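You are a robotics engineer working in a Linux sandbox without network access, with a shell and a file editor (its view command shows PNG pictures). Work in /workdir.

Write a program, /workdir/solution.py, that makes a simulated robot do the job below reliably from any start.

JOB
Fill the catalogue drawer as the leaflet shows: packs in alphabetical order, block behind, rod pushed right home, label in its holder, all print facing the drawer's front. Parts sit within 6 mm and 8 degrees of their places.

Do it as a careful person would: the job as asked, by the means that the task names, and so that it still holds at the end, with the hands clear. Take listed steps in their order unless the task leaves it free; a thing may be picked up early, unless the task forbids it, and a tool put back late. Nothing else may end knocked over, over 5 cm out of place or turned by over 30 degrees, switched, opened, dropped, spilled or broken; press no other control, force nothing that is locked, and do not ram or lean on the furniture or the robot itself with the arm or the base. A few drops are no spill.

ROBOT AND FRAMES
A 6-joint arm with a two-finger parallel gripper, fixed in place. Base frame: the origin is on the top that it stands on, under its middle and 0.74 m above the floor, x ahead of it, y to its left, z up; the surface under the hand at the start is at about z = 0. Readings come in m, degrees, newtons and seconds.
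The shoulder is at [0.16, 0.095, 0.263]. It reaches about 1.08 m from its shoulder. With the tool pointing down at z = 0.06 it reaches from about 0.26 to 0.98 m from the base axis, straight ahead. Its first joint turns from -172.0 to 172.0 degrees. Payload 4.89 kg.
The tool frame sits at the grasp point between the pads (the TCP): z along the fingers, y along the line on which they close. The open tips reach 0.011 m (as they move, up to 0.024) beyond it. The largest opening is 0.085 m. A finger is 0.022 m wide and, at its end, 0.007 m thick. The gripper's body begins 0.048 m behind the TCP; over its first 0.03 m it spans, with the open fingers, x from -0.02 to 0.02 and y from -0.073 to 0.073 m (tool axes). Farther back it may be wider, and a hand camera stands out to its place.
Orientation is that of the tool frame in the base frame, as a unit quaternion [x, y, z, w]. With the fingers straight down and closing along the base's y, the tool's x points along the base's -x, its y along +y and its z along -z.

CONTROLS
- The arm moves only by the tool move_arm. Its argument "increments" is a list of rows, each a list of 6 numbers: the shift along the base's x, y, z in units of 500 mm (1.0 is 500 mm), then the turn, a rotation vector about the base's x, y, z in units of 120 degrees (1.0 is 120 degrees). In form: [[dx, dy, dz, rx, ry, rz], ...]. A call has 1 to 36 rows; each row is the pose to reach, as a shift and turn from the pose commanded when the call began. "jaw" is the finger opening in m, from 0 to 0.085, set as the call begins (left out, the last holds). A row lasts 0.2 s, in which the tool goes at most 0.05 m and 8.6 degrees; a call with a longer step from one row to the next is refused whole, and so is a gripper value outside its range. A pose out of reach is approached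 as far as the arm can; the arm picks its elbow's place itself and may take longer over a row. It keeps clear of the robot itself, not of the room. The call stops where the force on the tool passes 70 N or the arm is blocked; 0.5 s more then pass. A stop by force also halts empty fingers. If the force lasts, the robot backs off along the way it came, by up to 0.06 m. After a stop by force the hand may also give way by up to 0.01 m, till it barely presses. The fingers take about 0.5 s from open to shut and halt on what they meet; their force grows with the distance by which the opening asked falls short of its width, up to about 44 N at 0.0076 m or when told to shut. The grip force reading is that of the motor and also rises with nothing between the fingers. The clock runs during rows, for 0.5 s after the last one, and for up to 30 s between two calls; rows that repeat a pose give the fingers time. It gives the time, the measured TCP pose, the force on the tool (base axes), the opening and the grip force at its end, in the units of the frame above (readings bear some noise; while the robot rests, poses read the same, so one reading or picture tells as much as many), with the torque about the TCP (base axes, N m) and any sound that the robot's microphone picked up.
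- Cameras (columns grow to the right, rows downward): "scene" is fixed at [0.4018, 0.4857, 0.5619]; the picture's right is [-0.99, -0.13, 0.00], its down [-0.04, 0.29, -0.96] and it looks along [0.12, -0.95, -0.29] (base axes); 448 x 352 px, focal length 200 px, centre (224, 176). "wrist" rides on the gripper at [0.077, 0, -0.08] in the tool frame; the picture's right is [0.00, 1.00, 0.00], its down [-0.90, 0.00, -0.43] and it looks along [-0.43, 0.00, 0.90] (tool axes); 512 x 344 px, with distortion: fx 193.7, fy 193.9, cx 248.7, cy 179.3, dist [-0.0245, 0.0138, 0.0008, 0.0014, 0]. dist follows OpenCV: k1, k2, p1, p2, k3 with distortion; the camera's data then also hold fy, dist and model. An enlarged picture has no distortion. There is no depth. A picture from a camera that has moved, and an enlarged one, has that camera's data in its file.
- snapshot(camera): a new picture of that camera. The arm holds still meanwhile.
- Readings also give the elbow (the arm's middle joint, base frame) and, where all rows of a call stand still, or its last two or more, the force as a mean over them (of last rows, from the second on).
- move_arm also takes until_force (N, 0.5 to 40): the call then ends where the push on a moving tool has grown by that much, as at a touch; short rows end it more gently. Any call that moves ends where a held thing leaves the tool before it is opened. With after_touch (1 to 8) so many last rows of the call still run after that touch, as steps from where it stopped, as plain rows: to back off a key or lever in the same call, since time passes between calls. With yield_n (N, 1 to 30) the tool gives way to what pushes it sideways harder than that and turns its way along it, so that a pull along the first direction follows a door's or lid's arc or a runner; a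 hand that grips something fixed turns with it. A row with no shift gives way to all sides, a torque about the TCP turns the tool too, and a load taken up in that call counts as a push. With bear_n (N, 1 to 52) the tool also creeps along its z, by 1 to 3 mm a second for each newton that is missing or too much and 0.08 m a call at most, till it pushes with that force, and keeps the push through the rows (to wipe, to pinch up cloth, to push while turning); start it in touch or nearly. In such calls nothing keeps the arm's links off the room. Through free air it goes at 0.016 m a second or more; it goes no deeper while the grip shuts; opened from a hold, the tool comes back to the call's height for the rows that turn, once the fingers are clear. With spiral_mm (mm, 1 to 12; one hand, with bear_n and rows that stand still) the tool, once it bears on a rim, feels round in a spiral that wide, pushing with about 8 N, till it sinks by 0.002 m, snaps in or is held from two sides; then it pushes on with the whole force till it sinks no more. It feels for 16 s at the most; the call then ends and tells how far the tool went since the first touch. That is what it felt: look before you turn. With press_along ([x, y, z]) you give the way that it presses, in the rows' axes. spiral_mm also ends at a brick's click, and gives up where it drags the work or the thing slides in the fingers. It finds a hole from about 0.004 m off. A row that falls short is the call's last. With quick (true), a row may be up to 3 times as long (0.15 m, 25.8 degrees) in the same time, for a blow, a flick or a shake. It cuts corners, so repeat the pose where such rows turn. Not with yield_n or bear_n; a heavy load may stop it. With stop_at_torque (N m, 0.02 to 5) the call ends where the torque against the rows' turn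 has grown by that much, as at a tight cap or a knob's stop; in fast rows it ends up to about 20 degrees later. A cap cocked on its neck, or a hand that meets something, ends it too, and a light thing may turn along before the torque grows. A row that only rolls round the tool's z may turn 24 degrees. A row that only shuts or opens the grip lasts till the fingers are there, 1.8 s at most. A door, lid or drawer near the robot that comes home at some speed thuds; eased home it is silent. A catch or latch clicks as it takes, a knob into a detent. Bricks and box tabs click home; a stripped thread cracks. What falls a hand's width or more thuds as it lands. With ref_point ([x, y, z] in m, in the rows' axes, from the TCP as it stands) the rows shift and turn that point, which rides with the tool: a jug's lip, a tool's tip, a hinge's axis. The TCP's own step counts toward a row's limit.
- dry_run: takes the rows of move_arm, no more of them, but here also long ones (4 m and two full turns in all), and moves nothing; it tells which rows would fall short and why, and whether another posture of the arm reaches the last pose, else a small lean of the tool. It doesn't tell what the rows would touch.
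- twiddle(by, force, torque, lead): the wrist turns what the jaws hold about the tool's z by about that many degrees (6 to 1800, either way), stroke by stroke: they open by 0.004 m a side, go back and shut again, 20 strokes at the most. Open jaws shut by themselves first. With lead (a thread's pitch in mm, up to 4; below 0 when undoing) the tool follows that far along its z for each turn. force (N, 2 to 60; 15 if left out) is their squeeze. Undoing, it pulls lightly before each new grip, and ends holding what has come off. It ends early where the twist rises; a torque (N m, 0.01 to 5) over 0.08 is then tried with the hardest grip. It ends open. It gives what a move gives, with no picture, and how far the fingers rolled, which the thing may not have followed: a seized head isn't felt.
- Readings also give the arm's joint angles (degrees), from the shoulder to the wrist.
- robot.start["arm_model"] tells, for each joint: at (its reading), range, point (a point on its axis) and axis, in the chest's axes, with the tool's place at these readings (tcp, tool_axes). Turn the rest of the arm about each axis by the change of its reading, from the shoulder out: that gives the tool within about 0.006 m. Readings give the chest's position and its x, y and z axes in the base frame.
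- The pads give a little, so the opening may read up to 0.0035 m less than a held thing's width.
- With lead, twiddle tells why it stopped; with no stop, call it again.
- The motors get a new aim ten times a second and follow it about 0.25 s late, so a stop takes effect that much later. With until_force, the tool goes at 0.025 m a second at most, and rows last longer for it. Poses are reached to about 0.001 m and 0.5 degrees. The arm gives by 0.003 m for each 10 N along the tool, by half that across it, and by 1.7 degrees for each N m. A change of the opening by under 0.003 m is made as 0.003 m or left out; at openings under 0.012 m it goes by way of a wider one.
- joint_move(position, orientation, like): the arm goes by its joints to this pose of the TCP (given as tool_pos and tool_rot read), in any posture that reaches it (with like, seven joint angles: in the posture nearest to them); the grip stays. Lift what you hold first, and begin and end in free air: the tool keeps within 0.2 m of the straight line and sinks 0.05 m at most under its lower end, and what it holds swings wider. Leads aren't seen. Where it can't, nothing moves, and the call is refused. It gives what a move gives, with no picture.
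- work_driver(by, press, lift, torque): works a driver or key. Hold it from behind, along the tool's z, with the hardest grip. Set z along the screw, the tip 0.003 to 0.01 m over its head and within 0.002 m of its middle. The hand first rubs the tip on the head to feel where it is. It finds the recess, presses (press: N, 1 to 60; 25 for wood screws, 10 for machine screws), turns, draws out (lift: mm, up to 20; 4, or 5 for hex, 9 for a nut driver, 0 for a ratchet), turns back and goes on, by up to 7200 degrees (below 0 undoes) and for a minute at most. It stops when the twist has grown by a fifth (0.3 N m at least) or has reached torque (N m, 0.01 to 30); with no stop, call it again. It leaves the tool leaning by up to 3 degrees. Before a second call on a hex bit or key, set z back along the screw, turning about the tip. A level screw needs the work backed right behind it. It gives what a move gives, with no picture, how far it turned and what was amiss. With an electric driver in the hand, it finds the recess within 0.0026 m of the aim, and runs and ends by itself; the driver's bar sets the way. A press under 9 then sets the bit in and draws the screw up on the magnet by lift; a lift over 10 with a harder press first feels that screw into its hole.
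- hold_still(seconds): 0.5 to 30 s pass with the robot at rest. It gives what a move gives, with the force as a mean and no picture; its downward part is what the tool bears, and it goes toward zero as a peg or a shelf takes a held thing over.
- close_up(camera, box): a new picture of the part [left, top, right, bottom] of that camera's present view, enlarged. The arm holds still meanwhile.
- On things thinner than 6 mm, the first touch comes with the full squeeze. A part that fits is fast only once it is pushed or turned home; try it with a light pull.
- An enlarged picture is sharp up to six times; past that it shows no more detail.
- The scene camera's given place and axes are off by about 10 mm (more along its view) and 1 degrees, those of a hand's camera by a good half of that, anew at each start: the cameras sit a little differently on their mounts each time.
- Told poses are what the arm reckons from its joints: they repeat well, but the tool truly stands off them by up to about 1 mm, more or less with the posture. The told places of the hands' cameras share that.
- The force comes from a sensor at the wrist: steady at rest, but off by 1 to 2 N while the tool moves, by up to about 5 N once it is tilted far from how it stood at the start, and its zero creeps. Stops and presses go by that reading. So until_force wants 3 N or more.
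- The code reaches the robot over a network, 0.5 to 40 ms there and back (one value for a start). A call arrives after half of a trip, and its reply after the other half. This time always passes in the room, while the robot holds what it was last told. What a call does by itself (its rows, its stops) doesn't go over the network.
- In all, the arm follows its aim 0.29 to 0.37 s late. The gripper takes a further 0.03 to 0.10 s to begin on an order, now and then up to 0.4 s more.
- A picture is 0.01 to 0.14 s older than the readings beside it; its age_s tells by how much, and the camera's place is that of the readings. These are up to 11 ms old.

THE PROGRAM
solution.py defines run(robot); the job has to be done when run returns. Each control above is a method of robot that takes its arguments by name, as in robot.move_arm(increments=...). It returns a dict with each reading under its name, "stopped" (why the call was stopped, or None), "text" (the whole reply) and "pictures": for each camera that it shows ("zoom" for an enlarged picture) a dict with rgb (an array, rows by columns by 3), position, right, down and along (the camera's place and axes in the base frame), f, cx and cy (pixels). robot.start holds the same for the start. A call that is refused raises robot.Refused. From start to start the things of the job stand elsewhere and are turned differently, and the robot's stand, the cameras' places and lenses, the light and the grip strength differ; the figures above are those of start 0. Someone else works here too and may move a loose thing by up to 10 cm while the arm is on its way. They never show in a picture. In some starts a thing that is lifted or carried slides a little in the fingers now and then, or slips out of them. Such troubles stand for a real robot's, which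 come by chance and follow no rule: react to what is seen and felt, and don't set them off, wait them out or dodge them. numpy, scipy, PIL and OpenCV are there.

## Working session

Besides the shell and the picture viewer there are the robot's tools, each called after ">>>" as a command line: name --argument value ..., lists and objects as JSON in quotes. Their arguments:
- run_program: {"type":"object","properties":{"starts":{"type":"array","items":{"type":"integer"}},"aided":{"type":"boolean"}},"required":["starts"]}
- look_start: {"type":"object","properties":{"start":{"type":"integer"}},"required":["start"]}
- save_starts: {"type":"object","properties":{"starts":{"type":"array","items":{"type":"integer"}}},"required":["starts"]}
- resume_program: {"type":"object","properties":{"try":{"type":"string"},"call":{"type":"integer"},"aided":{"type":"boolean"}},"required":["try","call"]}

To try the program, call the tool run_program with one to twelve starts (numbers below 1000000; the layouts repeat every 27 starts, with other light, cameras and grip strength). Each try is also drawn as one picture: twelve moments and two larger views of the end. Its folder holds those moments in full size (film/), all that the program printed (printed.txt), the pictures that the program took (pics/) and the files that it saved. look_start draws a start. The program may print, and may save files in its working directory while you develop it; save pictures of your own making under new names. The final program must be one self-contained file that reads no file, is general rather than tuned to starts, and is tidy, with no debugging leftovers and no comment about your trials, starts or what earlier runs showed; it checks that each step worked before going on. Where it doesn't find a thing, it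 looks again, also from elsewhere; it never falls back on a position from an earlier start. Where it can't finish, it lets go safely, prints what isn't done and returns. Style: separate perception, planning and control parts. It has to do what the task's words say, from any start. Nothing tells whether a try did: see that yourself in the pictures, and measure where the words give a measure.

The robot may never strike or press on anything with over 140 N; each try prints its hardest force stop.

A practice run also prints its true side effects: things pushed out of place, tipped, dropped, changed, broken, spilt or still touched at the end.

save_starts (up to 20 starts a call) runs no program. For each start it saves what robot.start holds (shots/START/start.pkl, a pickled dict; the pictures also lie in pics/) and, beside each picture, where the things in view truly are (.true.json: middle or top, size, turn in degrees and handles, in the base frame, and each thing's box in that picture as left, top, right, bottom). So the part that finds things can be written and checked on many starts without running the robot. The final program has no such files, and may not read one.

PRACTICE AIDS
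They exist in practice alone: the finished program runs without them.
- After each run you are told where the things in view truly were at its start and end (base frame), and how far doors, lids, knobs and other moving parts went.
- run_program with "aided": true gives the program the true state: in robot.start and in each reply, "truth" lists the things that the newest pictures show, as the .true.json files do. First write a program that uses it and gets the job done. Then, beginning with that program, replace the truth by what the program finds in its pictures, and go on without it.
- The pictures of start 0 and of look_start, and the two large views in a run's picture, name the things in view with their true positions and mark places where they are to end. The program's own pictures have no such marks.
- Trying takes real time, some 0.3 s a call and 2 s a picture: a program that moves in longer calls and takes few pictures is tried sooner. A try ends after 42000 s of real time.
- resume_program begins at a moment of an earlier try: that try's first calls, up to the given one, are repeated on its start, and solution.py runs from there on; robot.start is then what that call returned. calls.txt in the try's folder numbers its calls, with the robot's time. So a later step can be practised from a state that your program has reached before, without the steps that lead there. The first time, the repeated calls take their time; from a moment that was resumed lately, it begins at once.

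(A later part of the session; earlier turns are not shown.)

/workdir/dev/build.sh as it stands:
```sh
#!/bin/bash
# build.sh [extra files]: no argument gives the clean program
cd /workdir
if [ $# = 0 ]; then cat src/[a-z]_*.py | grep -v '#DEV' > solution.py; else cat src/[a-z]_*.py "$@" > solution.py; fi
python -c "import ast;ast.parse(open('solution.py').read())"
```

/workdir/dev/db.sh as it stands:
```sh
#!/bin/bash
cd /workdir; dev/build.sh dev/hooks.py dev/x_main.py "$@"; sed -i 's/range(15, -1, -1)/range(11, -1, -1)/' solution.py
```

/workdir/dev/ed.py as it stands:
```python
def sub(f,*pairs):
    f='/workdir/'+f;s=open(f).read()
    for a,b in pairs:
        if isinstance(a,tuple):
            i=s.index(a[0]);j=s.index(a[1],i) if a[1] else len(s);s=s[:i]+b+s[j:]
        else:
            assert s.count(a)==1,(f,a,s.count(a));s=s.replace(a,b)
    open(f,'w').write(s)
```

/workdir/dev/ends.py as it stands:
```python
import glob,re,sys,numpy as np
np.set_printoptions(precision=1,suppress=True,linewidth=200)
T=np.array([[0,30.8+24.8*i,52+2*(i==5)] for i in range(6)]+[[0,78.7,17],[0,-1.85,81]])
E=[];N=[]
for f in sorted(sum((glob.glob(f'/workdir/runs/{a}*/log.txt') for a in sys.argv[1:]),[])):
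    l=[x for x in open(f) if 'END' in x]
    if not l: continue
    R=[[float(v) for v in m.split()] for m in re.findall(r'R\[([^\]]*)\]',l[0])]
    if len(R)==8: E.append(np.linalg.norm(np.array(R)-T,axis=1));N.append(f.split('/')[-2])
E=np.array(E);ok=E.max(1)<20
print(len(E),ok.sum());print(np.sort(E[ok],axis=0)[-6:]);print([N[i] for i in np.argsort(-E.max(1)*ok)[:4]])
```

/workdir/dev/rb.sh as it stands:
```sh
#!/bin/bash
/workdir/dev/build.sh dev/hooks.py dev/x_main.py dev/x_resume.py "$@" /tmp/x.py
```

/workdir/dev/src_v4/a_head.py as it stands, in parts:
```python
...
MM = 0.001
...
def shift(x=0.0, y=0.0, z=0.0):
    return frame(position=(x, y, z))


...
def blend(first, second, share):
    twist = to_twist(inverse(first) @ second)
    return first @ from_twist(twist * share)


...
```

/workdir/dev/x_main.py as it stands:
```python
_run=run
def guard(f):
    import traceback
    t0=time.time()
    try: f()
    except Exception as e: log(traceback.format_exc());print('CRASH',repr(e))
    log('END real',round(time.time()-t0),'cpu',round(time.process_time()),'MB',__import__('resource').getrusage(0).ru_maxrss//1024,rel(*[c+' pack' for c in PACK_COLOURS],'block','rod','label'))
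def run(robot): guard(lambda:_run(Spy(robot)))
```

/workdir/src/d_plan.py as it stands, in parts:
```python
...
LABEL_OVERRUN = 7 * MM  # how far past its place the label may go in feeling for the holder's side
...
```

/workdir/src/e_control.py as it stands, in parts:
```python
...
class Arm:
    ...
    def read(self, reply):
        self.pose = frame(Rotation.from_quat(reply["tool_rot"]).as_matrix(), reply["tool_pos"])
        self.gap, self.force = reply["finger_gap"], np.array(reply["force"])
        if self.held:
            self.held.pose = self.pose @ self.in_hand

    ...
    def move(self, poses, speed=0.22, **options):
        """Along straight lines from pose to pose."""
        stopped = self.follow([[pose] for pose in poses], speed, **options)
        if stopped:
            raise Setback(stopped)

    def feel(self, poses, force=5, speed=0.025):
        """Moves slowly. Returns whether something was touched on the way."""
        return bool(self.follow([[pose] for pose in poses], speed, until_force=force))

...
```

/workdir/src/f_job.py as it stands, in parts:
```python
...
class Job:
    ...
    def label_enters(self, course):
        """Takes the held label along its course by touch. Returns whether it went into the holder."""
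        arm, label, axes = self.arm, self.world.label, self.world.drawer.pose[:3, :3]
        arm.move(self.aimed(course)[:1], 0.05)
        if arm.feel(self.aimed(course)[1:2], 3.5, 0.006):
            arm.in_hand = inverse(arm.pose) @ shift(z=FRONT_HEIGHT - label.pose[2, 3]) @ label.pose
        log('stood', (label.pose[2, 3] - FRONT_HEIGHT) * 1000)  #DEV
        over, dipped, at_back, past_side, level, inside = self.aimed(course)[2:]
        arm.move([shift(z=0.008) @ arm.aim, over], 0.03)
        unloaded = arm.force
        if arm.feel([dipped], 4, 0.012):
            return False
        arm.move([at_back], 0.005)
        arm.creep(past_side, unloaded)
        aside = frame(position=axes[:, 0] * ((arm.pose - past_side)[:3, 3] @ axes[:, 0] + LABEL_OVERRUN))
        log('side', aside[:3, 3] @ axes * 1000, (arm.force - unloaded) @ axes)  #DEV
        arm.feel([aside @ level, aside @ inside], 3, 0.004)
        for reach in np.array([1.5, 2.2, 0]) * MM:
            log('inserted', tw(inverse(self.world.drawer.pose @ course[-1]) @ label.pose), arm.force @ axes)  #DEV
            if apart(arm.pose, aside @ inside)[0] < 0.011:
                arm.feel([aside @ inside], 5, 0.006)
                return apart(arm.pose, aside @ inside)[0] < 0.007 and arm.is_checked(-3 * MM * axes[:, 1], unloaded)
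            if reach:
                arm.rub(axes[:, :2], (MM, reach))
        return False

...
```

```bash
cd /workdir && ls runs/072_start195/ | head; cat dev/l.sh; cat runs/072_start195/log.txt 2>/dev/null | cut -c1-160 | head -80
```

```text
calls.txt
film
film.png
log.txt
pics
printed.txt
s004.pkl
s007.pkl
s015.pkl
s040.pkl
#!/bin/bash
# l.sh run from-call to-call [pattern]
awk -v a=${2:-0} -v b=${3:-9999} '{n=substr($1,2)+0; if(n>=a&&n<=b)print}' /workdir/runs/$1/log.txt | grep -E "${4:-.}" | sed 's/the force on the tool changed.*got/touch/; s/; the commanded pose[^[]*//; s/  */ /g; s/\[ /[/g; s/stopped in //' | cut -c1-200
[0 0] STEP fit_label cpu 1
[4 544] accept label [0.61] [ 175.83 -325.28   22.01] 173.6 T[ 176. -326.   22.] y173.0 t0
[7 546] accept label [0.64] [ 175.7  -325.55   22.01] 173.5 T[ 176. -326.   22.] y173.0 t0
[10 556] gripped label 0.002 [-0.5  0.2  1.7] [-0.18 -0.09  0.01 -0.12 -0.22  0.09]
[15 563] accept drawer [0.55] [ 514.17 -317.51   48.82] -145.5 T[ 514. -318.   48.] y-146.0 t0
[17 570] STOP stopped in row 28: the force on the tool changed by as much as was asked; the commanded pose now lies on the row's line, as far along as the tool 
[17 570] stood 0.31095934144823034
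[21 578] creep 0.1 -0.2 0.9
[22 579] creep 1.3 -0.4 2.3
[23 580] creep 2.5 -0.2 1.7
[24 581] creep 2.4 -0.2 1.5
[25 582] creep 3.5 0.5 2.9
[26 583] creep 4.7 -0.3 1.2
[27 584] creep 4.7 -0.0 1.2
[28 585] creep 5.5 0.0 0.7
[29 586] creep 6.6 0.1 1.9
[30 587] creep 6.6 -0.1 2.0
[31 588] creep 7.5 -0.2 0.5
[32 590] creep 8.7 0.2 0.9
[33 591] creep 9.2 1.8 0.4
[33 591] side [ 0.21 -0.   -0.  ] [-1.8   0.02  0.4 ]
[34 592] STOP stopped in row 4: the force on the tool changed by as much as was asked; the commanded pose now lies on the row's line, as far along as the tool g
[34 592] inserted [ 0.54  1.43 18.06  0.03  9.89  0.13] [-2.18  0.53  1.4 ]
[35 597] inserted [ 0.82  1.18 16.13 -0.03  9.68  0.13] [-3.45 -0.43  1.9 ]
[36 601] inserted [ 0.77  1.47 12.63 -0.03  9.68  0.13] [-3.06 -0.94  2.6 ]
[40 605] accept drawer [0.53] [ 513.25 -318.01   48.75] -145.2 T[ 513. -318.   48.] y-145.0 t0
[42 613] STOP stopped in row 29: the force on the tool changed by as much as was asked; the commanded pose now lies on the row's line, as far along as the tool 
[42 613] stood -0.09870172625339735
[46 621] creep 0.9 -0.0 3.3
[47 622] creep 1.8 -0.6 1.7
[48 623] creep 2.8 -0.4 1.3
[49 624] creep 3.0 0.0 2.9
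[50 625] creep 4.0 -0.3 1.1
[51 626] creep 4.8 -0.1 1.4
[52 627] creep 6.2 0.8 1.8
[53 628] creep 6.3 0.4 1.8
[54 629] creep 7.1 0.0 1.0
[55 630] creep 7.9 -0.1 0.9
[56 631] creep 7.9 0.0 0.9
[57 632] creep 8.7 2.1 2.6
[58 633] creep 8.6 4.0 0.9
[58 633] side [-0.38  0.    0.  ] [-4.03 -0.36  0.8 ]
[59 641] inserted [ 0.54  0.16  0.64  0.01 -0.29 -0.05] [-1.11  0.16  0.7 ]
[61 643] creep -0.1 -1.0 1.3
[62 644] creep 0.2 1.8 1.3
[63 645] creep 0.2 1.8 1.0
[64 646] creep 0.8 4.0 0.4
[71 656] accept drawer [0.53] [ 513.06 -317.02   48.76] -144.8 T[ 513. -318.   48.] y-145.0 t0
[72 656] measure label 0.56 [  0.22  -0.04 -11.9   -0.     0.15  -0.  ] R[ 0.4 -1.9 81. ] y0.0 t0
[72 656] STEP withdraw cpu 3
[72 656] END real 129 cpu 3 MB 144 R[ 0.3 31.1 52. ] y0.0 t0 R[ 1.7 55.7 52. ] y0.0 t0 R[ 0.3 79.9 52. ] y0.0 t0 R[  0.3 104.3  52. ] y0.0 t0 R[  1.2 128.2  52.
```

```bash
cd /workdir && python - <<'E'
exec(open('/workdir/dev/ed.py').read())
sub('src/f_job.py',("""        arm.feel([aside @ level, aside @ inside], 3, 0.004)
""","""        arm.move([blend(aside @ shift(*-LABEL_OVERRUN * axes[:, 0]) @ past_side, aside @ level, 0.45)], 0.01)
        arm.feel([aside @ level, aside @ inside], 3, 0.004)
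"""))
sub('src/f_job.py',("""        arm.move([blend(aside @ shift(*-LABEL_OVERRUN * axes[:, 0]) @ past_side, aside @ level, 0.45)], 0.01)
""","""        arm.move([blend(arm.pose, aside @ level, 0.45)], 0.01)
"""),("""@ axes[:, 0] + LABEL_OVERRUN))""","""@ axes[:, 0] + LABEL_OVERRUN - 0.3 * MM))"""))
E
dev/rb.sh; grep -n "0.45)\]" src/f_job.py
```

```text
372:        arm.move([blend(arm.pose, aside @ level, 0.45)], 0.01)
```

>>> resume_program --try "069_start195" --call 307 --aided true

```text
start 195: the program ran to its end; ended at 615 s after 49 calls; force stops 0; side effects: none; picture: runs/073_start195/film.png
truly, at the start (base frame, m): oak catalogue drawer middle [0.51, -0.313, 0.048], turned -146.0 degrees; red card pack middle [0.283, -0.324, 0.046], turned -162.0 degrees; yellow card pack middle [0.86, -0.16, 0.046], turned 155.0 degrees; green card pack middle [0.737, -0.392, 0.046], turned -157.0 degrees; blue card pack middle [0.648, -0.09, 0.046], turned 3.0 degrees; purple card pack middle [0.923, -0.285, 0.046], turned -165.0 degrees; follower block middle [0.724, -0.306, 0.048], turned 166.0 degrees; brass card rod middle [0.215, -0.225, 0.02], turned -74.0 degrees; drawer label middle [0.176, -0.326, 0.022], turned 173.0 degrees; rod rest middle [0.215, -0.226, 0.012], turned -164.0 degrees
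truly, at the end (base frame, m): oak catalogue drawer middle [0.514, -0.318, 0.048], turned -146.0 degrees; red card pack middle [0.488, -0.279, 0.052], turned -146.0 degrees; yellow card pack middle [0.501, -0.301, 0.052], turned -146.0 degrees; green card pack middle [0.515, -0.32, 0.052], turned -146.0 degrees; blue card pack middle [0.529, -0.34, 0.052], turned -145.0 degrees; purple card pack middle [0.542, -0.36, 0.052], turned -145.0 degrees; follower block middle [0.556, -0.379, 0.054], turned 35.0 degrees; brass card rod middle [0.514, -0.319, 0.017], turned -146.0 degrees; drawer label middle [0.469, -0.252, 0.081], turned -146.0 degrees; rod rest middle [0.215, -0.226, 0.012], turned -164.0 degrees; slotted label stand middle [0.176, -0.325, 0.007], turned 174.0 degrees; catalogue leaflet middle [0.507, -0.584, 0.133], turned -175.0 degrees
The drawer is filled.
```

```bash
cd /workdir && dev/l.sh 073_start195 15 99; dev/db.sh; cat dev/o.sh
```

```text
[15 563] accept drawer [0.63] [514.24 -317.44 48.74] -145.5 T[514. -318. 48.] y-146.0 t0
[17 570] STOP row 28: touch [1.0, 0.2, 2.2] [0.4762, -0.2613, 0.1427] 0.002
[17 570] stood 0.3113659128399504
[21 578] creep -0.2 -0.8 1.4
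[22 579] creep 1.0 -0.0 2.7
[23 580] creep 2.0 -0.1 1.3
[24 581] creep 3.0 0.0 0.7
[25 582] creep 3.0 0.1 0.7
[26 583] creep 3.9 0.6 2.0
[27 584] creep 5.1 -0.1 1.2
[28 585] creep 5.1 0.1 1.3
[29 586] creep 6.2 0.2 2.7
[30 588] creep 7.1 -0.3 0.5
[31 588] creep 7.0 -0.1 0.5
[32 590] creep 8.3 0.5 2.3
[33 591] creep 9.1 0.6 1.1
[34 592] creep 9.1 0.6 1.0
[35 593] creep 9.3 3.8 2.2
[35 593] side [0.04 -0. -0. ] [-3.77 -1.78 1.3 ]
[37 601] inserted [0. -0.19 -0.15 -0.08 0.2 0.07] [-0.45 -0.66 0.7 ]
[39 603] creep 0.1 -0.7 0.3
[40 604] creep 0.3 1.2 0.9
[41 605] creep 0.5 3.0 1.0
[48 615] accept drawer [0.53] [513.89 -316.79 48.77] -145.4 T[514. -318. 48.] y-146.0 t0
[49 615] measure label 0.61 [0.09 -0.04 -11.47 -0. 0.11 -0. ] R[0.4 -2.2 81. ] y0.0 t0
[49 615] STEP withdraw cpu 2
[49 615] END real 69 cpu 2 MB 154 R[-0.3 30.8 52. ] y0.0 t0 R[1.3 56.3 52. ] y0.0 t0 R[0.3 79.9 52. ] y0.0 t0 R[-0.1 104.3 52. ] y1.0 t0 R[0.3 128.2 52. ] y1.0 t0 R[-0.7 151.8 54. ] y-179.0 t0 R[0.6 7
#!/bin/bash
# o.sh NNN: overview of a batch
cd /workdir; for d in runs/$1_*; do r=$(basename $d); echo "== $r"; dev/l.sh $r 0 9999 'SETBACK|CHAOS|Error|askew|DRAG|SHORT' | cut -c1-100 | uniq -f2 -c | sed 's/^ *1 //' | head -${2:-14}; done; python dev/ends.py $1 | tail -8 | sed -n "1p;7,8p"
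```

>>> run_program --starts '[194,195,199,202,203,204,205,206]' --aided true

```text
start 194: the program ran to its end; ended at 847 s after 466 calls; force stops 0; side effects: none; picture: runs/074_start194/film.png
truly, at the start (base frame, m): oak catalogue drawer middle [0.33, 0.431, 0.048], turned 92.0 degrees; red card pack middle [0.268, 0.101, 0.046], turned -82.0 degrees; yellow card pack middle [0.23, 0.744, 0.046], turned 92.0 degrees; green card pack middle [0.4, 0.654, 0.046], turned -101.0 degrees; blue card pack middle [0.22, 0.558, 0.046], turned 165.0 degrees; purple card pack middle [0.281, 0.826, 0.046], turned 90.0 degrees; follower block middle [0.323, 0.611, 0.048], turned -83.0 degrees; brass card rod middle [0.154, 0.182, 0.02], turned -38.0 degrees; drawer label middle [0.476, 0.1, 0.022], turned -72.0 degrees; catalogue leaflet middle [0.59, 0.491, 0.133], turned -103.0 degrees; rod rest middle [0.154, 0.181, 0.012], turned -128.0 degrees; slotted label stand middle [0.476, 0.1, 0.007], turned -72.0 degrees
truly, at the end (base frame, m): oak catalogue drawer middle [0.332, 0.43, 0.048], turned 93.0 degrees; red card pack middle [0.378, 0.433, 0.052], turned 92.0 degrees; yellow card pack middle [0.354, 0.431, 0.052], turned 92.0 degrees; green card pack middle [0.33, 0.431, 0.052], turned 92.0 degrees; blue card pack middle [0.306, 0.43, 0.052], turned 92.0 degrees; purple card pack middle [0.281, 0.429, 0.052], turned 92.0 degrees; follower block middle [0.257, 0.427, 0.054], turned -87.0 degrees; brass card rod middle [0.331, 0.431, 0.017], turned 92.0 degrees; drawer label middle [0.411, 0.433, 0.081], turned 92.0 degrees; catalogue leaflet middle [0.59, 0.491, 0.133], turned -103.0 degrees; slotted label stand middle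 [0.476, 0.1, 0.007], turned -72.0 degrees
The drawer is filled.

start 195: the program ran to its end; ended at 641 s after 368 calls; force stops 0; side effects: none; picture: runs/074_start195/film.png
truly, at the start (base frame, m): oak catalogue drawer middle [0.51, -0.313, 0.048], turned -146.0 degrees; red card pack middle [0.283, -0.324, 0.046], turned -162.0 degrees; yellow card pack middle [0.86, -0.16, 0.046], turned 155.0 degrees; green card pack middle [0.737, -0.392, 0.046], turned -157.0 degrees; blue card pack middle [0.648, -0.09, 0.046], turned 3.0 degrees; purple card pack middle [0.923, -0.285, 0.046], turned -165.0 degrees; follower block middle [0.724, -0.306, 0.048], turned 166.0 degrees; brass card rod middle [0.215, -0.225, 0.02], turned -74.0 degrees; drawer label middle [0.176, -0.326, 0.022], turned 173.0 degrees; rod rest middle [0.215, -0.226, 0.012], turned -164.0 degrees
truly, at the end (base frame, m): oak catalogue drawer middle [0.515, -0.319, 0.048], turned -145.0 degrees; red card pack middle [0.487, -0.281, 0.052], turned -145.0 degrees; yellow card pack middle [0.501, -0.3, 0.052], turned -145.0 degrees; green card pack middle [0.516, -0.321, 0.052], turned -145.0 degrees; blue card pack middle [0.53, -0.341, 0.052], turned -145.0 degrees; purple card pack middle [0.544, -0.362, 0.052], turned -145.0 degrees; follower block middle [0.558, -0.381, 0.054], turned 35.0 degrees; brass card rod middle [0.515, -0.32, 0.017], turned -145.0 degrees; drawer label middle [0.47, -0.253, 0.081], turned -146.0 degrees; rod rest middle [0.215, -0.226, 0.012], turned -164.0 degrees; slotted label stand middle [0.176, -0.325, 0.007], turned 173.0 degrees; catalogue leaflet middle [0.507, -0.584, 0.133], turned -175.0 degrees
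The drawer is filled.

start 199: the program ran to its end; ended at 918 s after 484 calls; force stops 0; side effects: none; picture: runs/074_start199/film.png
truly, at the start (base frame, m): oak catalogue drawer middle [0.218, 0.546, 0.048], turned 54.0 degrees; red card pack middle [0.363, 0.322, 0.046], turned -34.0 degrees; yellow card pack middle [0.056, 0.863, 0.046], turned -71.0 degrees; green card pack middle [0.343, 0.743, 0.046], turned -57.0 degrees; blue card pack middle [0.045, 0.695, 0.046], turned -82.0 degrees; purple card pack middle [0.207, 0.952, 0.046], turned 156.0 degrees; follower block middle [0.149, 0.782, 0.048], turned -115.0 degrees; brass card rod middle [0.135, 0.22, 0.02], turned 7.0 degrees; drawer label middle [0.394, 0.226, 0.022], turned -110.0 degrees; catalogue leaflet middle [0.518, 0.605, 0.133], turned -88.0 degrees; slotted label stand middle [0.394, 0.226, 0.007], turned -110.0 degrees
truly, at the end (base frame, m): oak catalogue drawer middle [0.218, 0.544, 0.048], turned 40.0 degrees; red card pack middle [0.247, 0.512, 0.052], turned 40.0 degrees; yellow card pack middle [0.23, 0.53, 0.052], turned 40.0 degrees; green card pack middle [0.213, 0.548, 0.052], turned 40.0 degrees; blue card pack middle [0.199, 0.567, 0.052], turned 40.0 degrees; purple card pack middle [0.181, 0.585, 0.052], turned 40.0 degrees; follower block middle [0.167, 0.605, 0.054], turned 40.0 degrees; brass card rod middle [0.252, 0.503, 0.017], turned 41.0 degrees; catalogue leaflet middle [0.518, 0.605, 0.133], turned -88.0 degrees; rod rest middle [0.134, 0.22, 0.012], turned -83.0 degrees
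Gave up because the fingers missed the rod. Not done: threading the rod, pushing the rod home, closing up the packs, fitting the label, putting the drawer back, the last check.

start 202: the program ran to its end; ended at 701 s after 384 calls; force stops 0; side effects: none; picture: runs/074_start202/film.png
truly, at the start (base frame, m): oak catalogue drawer middle [0.344, 0.498, 0.048], turned -155.0 degrees; red card pack middle [0.489, 0.27, 0.046], turned -37.0 degrees; yellow card pack middle [0.179, 0.862, 0.046], turned -69.0 degrees; green card pack middle [0.417, 0.755, 0.046], turned -149.0 degrees; blue card pack middle [0.107, 0.681, 0.046], turned -72.0 degrees; purple card pack middle [0.451, 0.884, 0.046], turned -14.0 degrees; follower block middle [0.304, 0.707, 0.048], turned -77.0 degrees; brass card rod middle [0.262, 0.192, 0.02], turned -27.0 degrees; drawer label middle [0.444, 0.098, 0.022], turned -99.0 degrees; catalogue leaflet middle [0.616, 0.566, 0.133], turned -87.0 degrees; slotted label stand middle [0.444, 0.098, 0.007], turned -99.0 degrees; rod rest middle [0.261, 0.192, 0.012], turned -117.0 degrees
truly, at the end (base frame, m): oak catalogue drawer middle [0.346, 0.495, 0.048], turned -154.0 degrees; red card pack middle [0.325, 0.536, 0.052], turned -154.0 degrees; yellow card pack middle [0.335, 0.514, 0.052], turned -154.0 degrees; green card pack middle [0.346, 0.493, 0.052], turned -154.0 degrees; blue card pack middle [0.36, 0.467, 0.052], turned -154.0 degrees; purple card pack middle [0.37, 0.445, 0.052], turned -154.0 degrees; follower block middle [0.381, 0.424, 0.054], turned 26.0 degrees; brass card rod middle [0.346, 0.494, 0.017], turned -154.0 degrees; drawer label middle [0.312, 0.567, 0.081], turned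 -154.0 degrees; catalogue leaflet middle [0.616, 0.566, 0.133], turned -87.0 degrees
The drawer is filled.

start 203: the program ran to its end; ended at 691 s after 390 calls; force stops 0; side effects: none; picture: runs/074_start203/film.png
truly, at the start (base frame, m): oak catalogue drawer middle [0.335, 0.225, 0.048], turned 101.0 degrees; red card pack middle [0.388, -0.005, 0.046], turned -65.0 degrees; yellow card pack middle [0.178, 0.654, 0.046], turned 118.0 degrees; green card pack middle [0.409, 0.463, 0.046], turned -97.0 degrees; blue card pack middle [0.128, 0.399, 0.046], turned 157.0 degrees; purple card pack middle [0.332, 0.621, 0.046], turned -99.0 degrees; follower block middle [0.227, 0.461, 0.048], turned -90.0 degrees; brass card rod middle [0.216, -0.067, 0.02], turned -33.0 degrees; drawer label middle [0.26, -0.197, 0.022], turned -78.0 degrees
truly, at the end (base frame, m): oak catalogue drawer middle [0.336, 0.224, 0.048], turned 102.0 degrees; red card pack middle [0.38, 0.234, 0.052], turned 103.0 degrees; yellow card pack middle [0.356, 0.228, 0.052], turned 102.0 degrees; green card pack middle [0.332, 0.225, 0.052], turned 102.0 degrees; blue card pack middle [0.309, 0.219, 0.052], turned 102.0 degrees; purple card pack middle [0.285, 0.213, 0.052], turned 103.0 degrees; follower block middle [0.262, 0.207, 0.054], turned -77.0 degrees; brass card rod middle [0.335, 0.224, 0.017], turned 102.0 degrees; drawer label middle [0.413, 0.242, 0.081], turned 102.0 degrees; catalogue leaflet middle [0.576, 0.193, 0.133], turned -94.0 degrees
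The drawer is filled.

start 204: the program ran to its end; ended at 766 s after 433 calls; force stops 0; side effects: none; picture: runs/074_start204/film.png
truly, at the start (base frame, m): oak catalogue drawer middle [0.264, 0.481, 0.048], turned 2.0 degrees; red card pack middle [0.404, 0.272, 0.046], turned -88.0 degrees; yellow card pack middle [0.179, 0.908, 0.046], turned -106.0 degrees; green card pack middle [0.484, 0.707, 0.046], turned -81.0 degrees; blue card pack middle [0.194, 0.657, 0.046], turned 134.0 degrees; purple card pack middle [0.399, 0.906, 0.046], turned -97.0 degrees; follower block middle [0.361, 0.694, 0.048], turned 169.0 degrees; brass card rod middle [0.064, 0.217, 0.02], turned -20.0 degrees
truly, at the end (base frame, m): oak catalogue drawer middle [0.264, 0.484, 0.048], turned 2.0 degrees; red card pack middle [0.265, 0.437, 0.052], turned 2.0 degrees; yellow card pack middle [0.266, 0.461, 0.052], turned 2.0 degrees; green card pack middle [0.265, 0.485, 0.052], turned 2.0 degrees; blue card pack middle [0.263, 0.508, 0.052], turned 2.0 degrees; purple card pack middle [0.263, 0.539, 0.052], turned 2.0 degrees; follower block middle [0.261, 0.563, 0.054], turned -178.0 degrees; brass card rod middle [0.264, 0.485, 0.017], turned 2.0 degrees; drawer label middle [0.267, 0.404, 0.081], turned 2.0 degrees; catalogue leaflet middle [0.591, 0.401, 0.133], turned -98.0 degrees; rod rest middle [0.063, 0.216, 0.012], turned -110.0 degrees; slotted label stand middle [0.359, 0.114, 0.007], turned -85.0 degrees
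The drawer is filled.

start 205: the program ran to its end; ended at 637 s after 369 calls; force stops 0; side effects: none; picture: runs/074_start205/film.png
truly, at the start (base frame, m): oak catalogue drawer middle [0.305, 0.478, 0.048], turned -28.0 degrees; red card pack middle [0.294, 0.165, 0.046], turned 72.0 degrees; yellow card pack middle [0.097, 0.806, 0.046], turned 87.0 degrees; green card pack middle [0.384, 0.712, 0.046], turned -115.0 degrees; blue card pack middle [0.203, 0.694, 0.046], turned -123.0 degrees; purple card pack middle [0.186, 0.837, 0.046], turned -47.0 degrees; follower block middle [0.295, 0.76, 0.048], turned -90.0 degrees; brass card rod middle [0.104, 0.298, 0.02], turned 7.0 degrees; drawer label middle [0.363, 0.105, 0.022], turned -71.0 degrees; catalogue leaflet middle [0.611, 0.547, 0.133], turned -95.0 degrees; slotted label stand middle [0.363, 0.105, 0.007], turned -71.0 degrees
truly, at the end (base frame, m): oak catalogue drawer middle [0.308, 0.481, 0.048], turned -15.0 degrees; red card pack middle [0.296, 0.438, 0.052], turned -15.0 degrees; yellow card pack middle [0.302, 0.461, 0.052], turned -15.0 degrees; green card pack middle [0.309, 0.484, 0.052], turned -15.0 degrees; blue card pack middle [0.316, 0.507, 0.052], turned -15.0 degrees; purple card pack middle [0.32, 0.532, 0.052], turned -15.0 degrees; follower block middle [0.326, 0.555, 0.054], turned 165.0 degrees; brass card rod middle [0.308, 0.482, 0.017], turned -15.0 degrees; drawer label middle [0.287, 0.403, 0.081], turned -15.0 degrees; rod rest middle [0.102, 0.297, 0.012], turned -83.0 degrees; slotted label stand middle [0.363, 0.105, 0.007], turned -71.0 degrees; catalogue leaflet middle [0.611, 0.547, 0.133], turned -95.0 degrees
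The drawer is filled.

start 206: the program ran to its end; ended at 1332 s after 740 calls; force stops 0; side effects: none; picture: runs/074_start206/film.png
truly, at the start (base frame, m): oak catalogue drawer middle [0.526, -0.225, 0.048], turned 149.0 degrees; red card pack middle [0.339, -0.411, 0.046], turned 9.0 degrees; yellow card pack middle [0.881, -0.141, 0.046], turned -44.0 degrees; green card pack middle [0.681, -0.408, 0.046], turned -3.0 degrees; blue card pack middle [0.734, -0.234, 0.046], turned 174.0 degrees; purple card pack middle [0.839, -0.393, 0.046], turned 156.0 degrees; follower block middle [0.753, -0.303, 0.048], turned -6.0 degrees; brass card rod middle [0.179, -0.223, 0.005], turned 91.0 degrees; drawer label middle [0.165, -0.292, 0.022], turned -150.0 degrees; rod rest middle [0.25, -0.18, 0.012], turned 180.0 degrees; slotted label stand middle [0.165, -0.292, 0.007], turned -150.0 degrees; catalogue leaflet middle [0.553, -0.581, 0.133], turned -177.0 degrees
truly, at the end (base frame, m): oak catalogue drawer middle [0.524, -0.23, 0.048], turned 149.0 degrees; red card pack middle [0.548, -0.191, 0.052], turned 149.0 degrees; yellow card pack middle [0.535, -0.211, 0.052], turned 149.0 degrees; green card pack middle [0.522, -0.231, 0.052], turned 149.0 degrees; blue card pack middle [0.511, -0.252, 0.052], turned 149.0 degrees; purple card pack middle [0.496, -0.277, 0.052], turned 149.0 degrees; follower block middle [0.484, -0.298, 0.054], turned 149.0 degrees; brass card rod middle [0.524, -0.23, 0.017], turned 148.0 degrees; drawer label middle [0.565, -0.162, 0.081], turned 149.0 degrees; rod rest middle [0.25, -0.18, 0.012], turned 180.0 degrees
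The drawer is filled.
```

```bash
cd /workdir; dev/o.sh 074 24
```

```text
== 074_start194
[124 223] SETBACK the green pack slipped out of the fingers
[174 311] SETBACK the blue pack slipped out of the fingers
[382 720] SHORT 0.0031 0.2 [47.82 47.96 82.06 105.56 95.05 -10.86] [47.9, 48.2, 0.0, 81.5, 105.4, 95
== 074_start195
== 074_start199
[96 170] askew at [570. 380. 120.]
[105 210] askew at [440. 340. 120.]
[150 313] SETBACK the red pack slipped out of the fingers
[240 474] SETBACK the blue pack slipped out of the fingers
[289 559] SETBACK the purple pack slipped out of the fingers
[407 785] SHORT 0.0031 0.4 [44.69 29.54 124.07 153.62 90. -85.61] [44.5, 29.1, 0.0, 124.2, 153.5, 89
[408 787] SHORT 0.0036 0.5 [44.69 29.54 124.07 153.62 90. -85.61] [44.5, 29.0, 0.0, 124.2, 153.5, 89
[409 789] SHORT 0.0042 0.5 [42.67 28.66 124.96 153.81 89.55 -87.64] [42.7, 29.1, 0.0, 124.9, 153.9, 
[409 789] SETBACK the arm fell short
[420 807] SHORT 0.0032 0.3 [44.52 29.59 123.93 153.53 90.03 -87.75] [44.5, 29.2, 0.0, 124.0, 153.5, 
[421 809] SHORT 0.0032 0.3 [44.52 29.59 123.93 153.53 90.03 -87.75] [44.5, 29.2, 0.0, 124.0, 153.3, 
[421 809] SETBACK the fingers missed the rod
[422 812] SHORT 0.0031 0.0 [44.5 15.8 121.02 137.08 90.02 -87.7 ] [44.5, 16.1, 0.0, 121.3, 137.6, 90
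[422 812] SETBACK the arm fell short
[433 831] SHORT 0.0052 0.2 [44.63 29.43 124.29 153.72 90.05 -86.43] [44.6, 28.8, 0.0, 124.0, 152.8, 
[433 831] SETBACK the fingers missed the rod
[434 834] SHORT 0.0057 0.0 [44.57 15.79 120.9 136.54 89.93 -86.4 ] [44.6, 16.1, 0.0, 121.5, 137.6, 8
[434 834] SETBACK the arm fell short
[444 849] SHORT 0.003 0.3 [44.61 29.58 123.89 153.48 90.05 -87.77] [44.5, 29.2, 0.0, 123.8, 153.1, 8
[445 851] SHORT 0.0031 0.3 [44.61 29.58 123.89 153.48 90.05 -87.77] [44.5, 29.2, 0.0, 123.8, 153.0, 
[445 851] SETBACK the fingers missed the rod
[449 858] SHORT 0.0033 0.3 [52.43 8.67 117.64 129.15 89.65 -97.36] [52.7, 8.9, 0.0, 118.0, 129.7, 89
[449 858] SETBACK the arm fell short
[458 871] SHORT 0.003 0.1 [44.7 29.58 123.89 153.47 90.05 -87.32] [44.7, 29.2, 0.0, 123.8, 153.0, 90
== 074_start202
[168 303] SETBACK the blue pack met something on its way in
== 074_start203
== 074_start204
[76 126] SETBACK the red pack slipped out of the fingers
[306 553] SETBACK the rod is stuck on its way through the packs
== 074_start205
== 074_start206
[91 149] SETBACK the red pack slipped out of the fingers
      2 [138 233] SETBACK the yellow pack slipped out of the fingers
[534 984] SETBACK the rod does not find the hole
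[614 1125] SETBACK the rod is stuck on its way through the packs
8 7
 [2.4 1.7 2.1 3.8 3.2 2.2 1.1 1.7]]
['074_start202', '074_start204', '074_start206', '074_start205']
```

```bash
cd /workdir && dev/l.sh 074_start199 350 440 | cut -c1-330; awk '{n=substr($1,2)+0; if(n>=407&&n<=409)print}' runs/074_start199/log.txt | cut -c1-700
```

```text
[351 670] accept drawer [0.55] [218.05 545.26 48.2 ] 54.4 T[218. 545. 48.] y54.0 t0
[352 670] measure block 0.61 [0.8 0.26 0.03 -0. -0. -0.17] R[0.8 154.9 54. ] y0.0 t0
[352 670] STEP start_rod cpu 283
[352 670] SLIDE [0.07 0.01 -0.2 0.02 0.03 -15. ] cpu 283
[356 678] accept drawer [0.51] [218.07 545.19 48.18] 54.4 T[218. 545. 48.] y54.0 t0
[359 684] gripped drawer 0.0179 [-0.7 -0.5 1.2] [-0.22 -0.16 -0.33 0.01 -0.07 -0.16]
[363 690] accept drawer [0.54] [217.43 543.51 48.11] 40.3 T[218. 544. 48.] y40.0 t0
[367 697] accept rod [0.41] [134.2 219. 20. ] 96.6 T[135. 220. 20.] y7.0 t0
[370 708] gripped rod 0.0049 [-0.6 -0.6 0.7] [0.1 -0.31 -0.2 0.06 -0.12 -0.17]
[375 714] accept drawer [0.5] [218.03 543.61 48.16] 40.3 T[218. 544. 48.] y40.0 t0
[379 722] hand rod 0.46 [1.22 0.5 -0.74 0.01 0.73 0.39] gap 0.0049 [352.75 383.89 17.06] nom [353.91 383.28 17.8 ] T[353. 384. 18.] y40.0 t2
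[381 729] settled [-0.4 0.35 0.07 -0.03 0.07 -0.15]
[382 732] STOP row 13: touch [0.0, -1.5, -0.7] [0.333, 0.4203, 0.0365] 0.0049
[382 732] touch 5.981080480962131 [-0.04 -0.36 -0.2 ]
[383 734] feed [-0.66 -2.32 -1.5 ] [0. 10.02 0. ]
[384 736] pull [-0.64 3.42 -2.5 ]
[385 738] feed [-0.25 -2.15 -0.9 ] [0. 11.34 0. ]
[386 740] feed [-1.03 -2.14 -0.8 ] [0. 22.68 -0.03]
[387 743] feed [0.14 -1.69 -0.8 ] [-0.07 34.03 -0.03]
[389 746] STEP thread_rod cpu 285
[394 755] accept drawer [0.46] [217.79 543.54 48.32] 40.3 T[218. 544. 48.] y40.0 t0
[395 755] measure rod 0.53 [0.51 0.16 -0. -0. -0. 0.44] R[0.6 -50.7 13. ] y0.0 t3
[400 769] gripped rod 0.0156 [0.2 -0.2 1. ] [0.4 0.23 -0.7 -0.12 0.01 -0.08]
[402 774] feed [-0.43 -2.52 -0.7 ] [0. 13.43 0. ]
[403 776] feed [-0.35 -2.58 -0.7 ] [0. 26.86 0. ]
[404 778] feed [-0.07 -2.56 -0.5 ] [0. 40.28 0. ]
[405 781] feed [0.07 -2.55 -0.3 ] [0. 53.71 0. ]
[406 783] feed [0.27 -2.46 -0.7 ] [0. 67.14 0. ]
[407 785] STOP row 7: touch [-1.3, 0.6, 5.9] [0.3098, 0.4357, 0.0427] 0.0
[407 785] SHORT 0.0031 0.4 [44.69 29.54 124.07 153.62 90. -85.61] [44.5, 29.1, 0.0, 124.2, 153.5, 89.7, -85.8] clock: 785.0|tool_pos: [0.3098, 0.4357, 0.0427]|tool_rot: [0.907, -0.42, -0.002, -0.003]|
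[407 785] feed [-0.63 1.58 4.9 ] [0. 80.57 0. ]
[408 787] SHORT 0.0036 0.5 [44.69 29.54 124.07 153.62 90. -85.61] [44.5, 29.0, 0.0, 124.2, 153.5, 89.6, -85.8] clock: 787.0|tool_pos: [0.31, 0.4358, 0.0431]|tool_rot: [0.907, -0.42, -0.003, -0.003]|fo
[409 789] SHORT 0.0042 0.5 [42.67 28.66 124.96 153.81 89.55 -87.64] [42.7, 29.1, 0.0, 124.9, 153.9, 89.8, -87.6] clock: 788.8|tool_pos: [0.3196, 0.4229, 0.0392]|tool_rot: [0.907, -0.42, -0.002, 0.001]
[409 789] SETBACK the arm fell short
[414 795] accept drawer [0.41] [217.77 543.86 48.36] 40.3 T[218. 544. 48.] y40.0 t0
[415 795] measure rod 0.37 [-1.9 1.86 -0.01 -0. -0. 2.01] R[-0.3 24.4 17. ] y1.0 t20
[420 807] SHORT 0.0032 0.3 [44.52 29.59 123.93 153.53 90.03 -87.75] [44.5, 29.2, 0.0, 124.0, 153.5, 90.0, -87.7] clock: 807.2|tool_pos: [0.3123, 0.4357, 0.0427]|tool_rot: [0.914, -0.405, 0.001, -0.002
[420 807] gripped rod 0.0 [0.3 -0.5 6.7] [0.19 -0.92 -3.01 0.25 -0.02 0.07]
[421 809] SHORT 0.0032 0.3 [44.52 29.59 123.93 153.53 90.03 -87.75] [44.5, 29.2, 0.0, 124.0, 153.3, 90.0, -87.7] clock: 809.2|tool_pos: [0.3122, 0.4357, 0.0428]|tool_rot: [0.914, -0.405, 0.001, -0.002
[421 809] SETBACK the fingers missed the rod
[422 812] SHORT 0.0031 0.0 [44.5 15.8 121.02 137.08 90.02 -87.7 ] [44.5, 16.1, 0.0, 121.3, 137.6, 90.0, -87.7] clock: 812.1|tool_pos: [0.3115, 0.4351, 0.1414]|tool_rot: [0.914, -0.405, 0.001, -0.002]|
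[422 812] SETBACK the arm fell short
[426 816] accept drawer [0.41] [217.88 543.82 48.37] 40.3 T[218. 544. 48.] y40.0 t0
[427 816] measure rod 0.4 [0.88 2.59 -0.01 -0. -0. 0.79] R[-0.3 24.4 17. ] y-1.0 t2
[432 828] gripped rod 0.0 [0.1 -1.1 7.4] [-0.06 -0.72 -2.77 -0.01 -0.05 -0.01]
[433 831] SHORT 0.0052 0.2 [44.63 29.43 124.29 153.72 90.05 -86.43] [44.6, 28.8, 0.0, 124.0, 152.8, 89.9, -86.5] clock: 830.7|tool_pos: [0.31, 0.4351, 0.0447]|tool_rot: [0.91, -0.415, -0.001, 0.001]|f
[433 831] SETBACK the fingers missed the rod
[434 834] SHORT 0.0057 0.0 [44.57 15.79 120.9 136.54 89.93 -86.4 ] [44.6, 16.1, 0.0, 121.5, 137.6, 89.9, -86.4] clock: 833.6|tool_pos: [0.3087, 0.4339, 0.1391]|tool_rot: [0.91, -0.415, -0.001, 0.001]|
[434 834] SETBACK the arm fell short
[438 837] accept drawer [0.4] [217.66 543.47 48.51] 40.3 T[218. 544. 48.] y40.0 t0
[439 837] measure rod 0.41 [0.12 1.75 -0.01 -0. -0. 2.1 ] R[-0.3 24.4 17. ] y2.0 t47
[407 785] STOP stopped in row 7: the force on the tool changed by as much as was asked; the commanded pose now lies on the row's line, as far along as the tool got [-1.3, 0.6, 5.9] [0.3098, 0.4357, 0.0427] 0.0
[407 785] SHORT 0.0031 0.4 [ 44.69  29.54 124.07 153.62  90.   -85.61] [44.5, 29.1, 0.0, 124.2, 153.5, 89.7, -85.8] clock: 785.0|tool_pos: [0.3098, 0.4357, 0.0427]|tool_rot: [0.907, -0.42, -0.002, -0.003]|force: [-1.3, 0.6, 5.9]|moment: [0.14, 0.1, 0.03]|finger_gap: 0.0|grasp_force: 28.8|joint angles: [44.5, 29.1, 0.0, 124.2, 153.5, 89.7, -85.8]|elbow: [0.2021, 0.1501, 0.634]|joints allow a turn about the tool's 
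[407 785] feed [-0.63  1.58  4.9 ] [ 0.   80.57  0.  ]
[408 787] SHORT 0.0036 0.5 [ 44.69  29.54 124.07 153.62  90.   -85.61] [44.5, 29.0, 0.0, 124.2, 153.5, 89.6, -85.8] clock: 787.0|tool_pos: [0.31, 0.4358, 0.0431]|tool_rot: [0.907, -0.42, -0.003, -0.003]|force: [-0.1, -0.2, 0.3]|mean force: [0.07, -0.39, 1.05]|moment: [-0.01, -0.01, 0.03]|finger_gap: 0.0239|grasp_force: 0.0|joint angles: [44.5, 29.0, 0.0, 124.2, 153.5, 89.6, -85.8]|elbow: [0.2018, 0.1492, 0.635]|j
[409 789] SHORT 0.0042 0.5 [ 42.67  28.66 124.96 153.81  89.55 -87.64] [42.7, 29.1, 0.0, 124.9, 153.9, 89.8, -87.6] clock: 788.8|tool_pos: [0.3196, 0.4229, 0.0392]|tool_rot: [0.907, -0.42, -0.002, 0.001]|force: [-0.2, 0.4, 0.3]|moment: [-0.08, -0.03, 0.02]|finger_gap: 0.0239|grasp_force: 0.1|joint angles: [42.7, 29.1, 0.0, 124.9, 153.9, 89.8, -87.6]|elbow: [0.2071, 0.1449, 0.6339]|joints allow a turn about the to
[409 789] SETBACK the arm fell short
```

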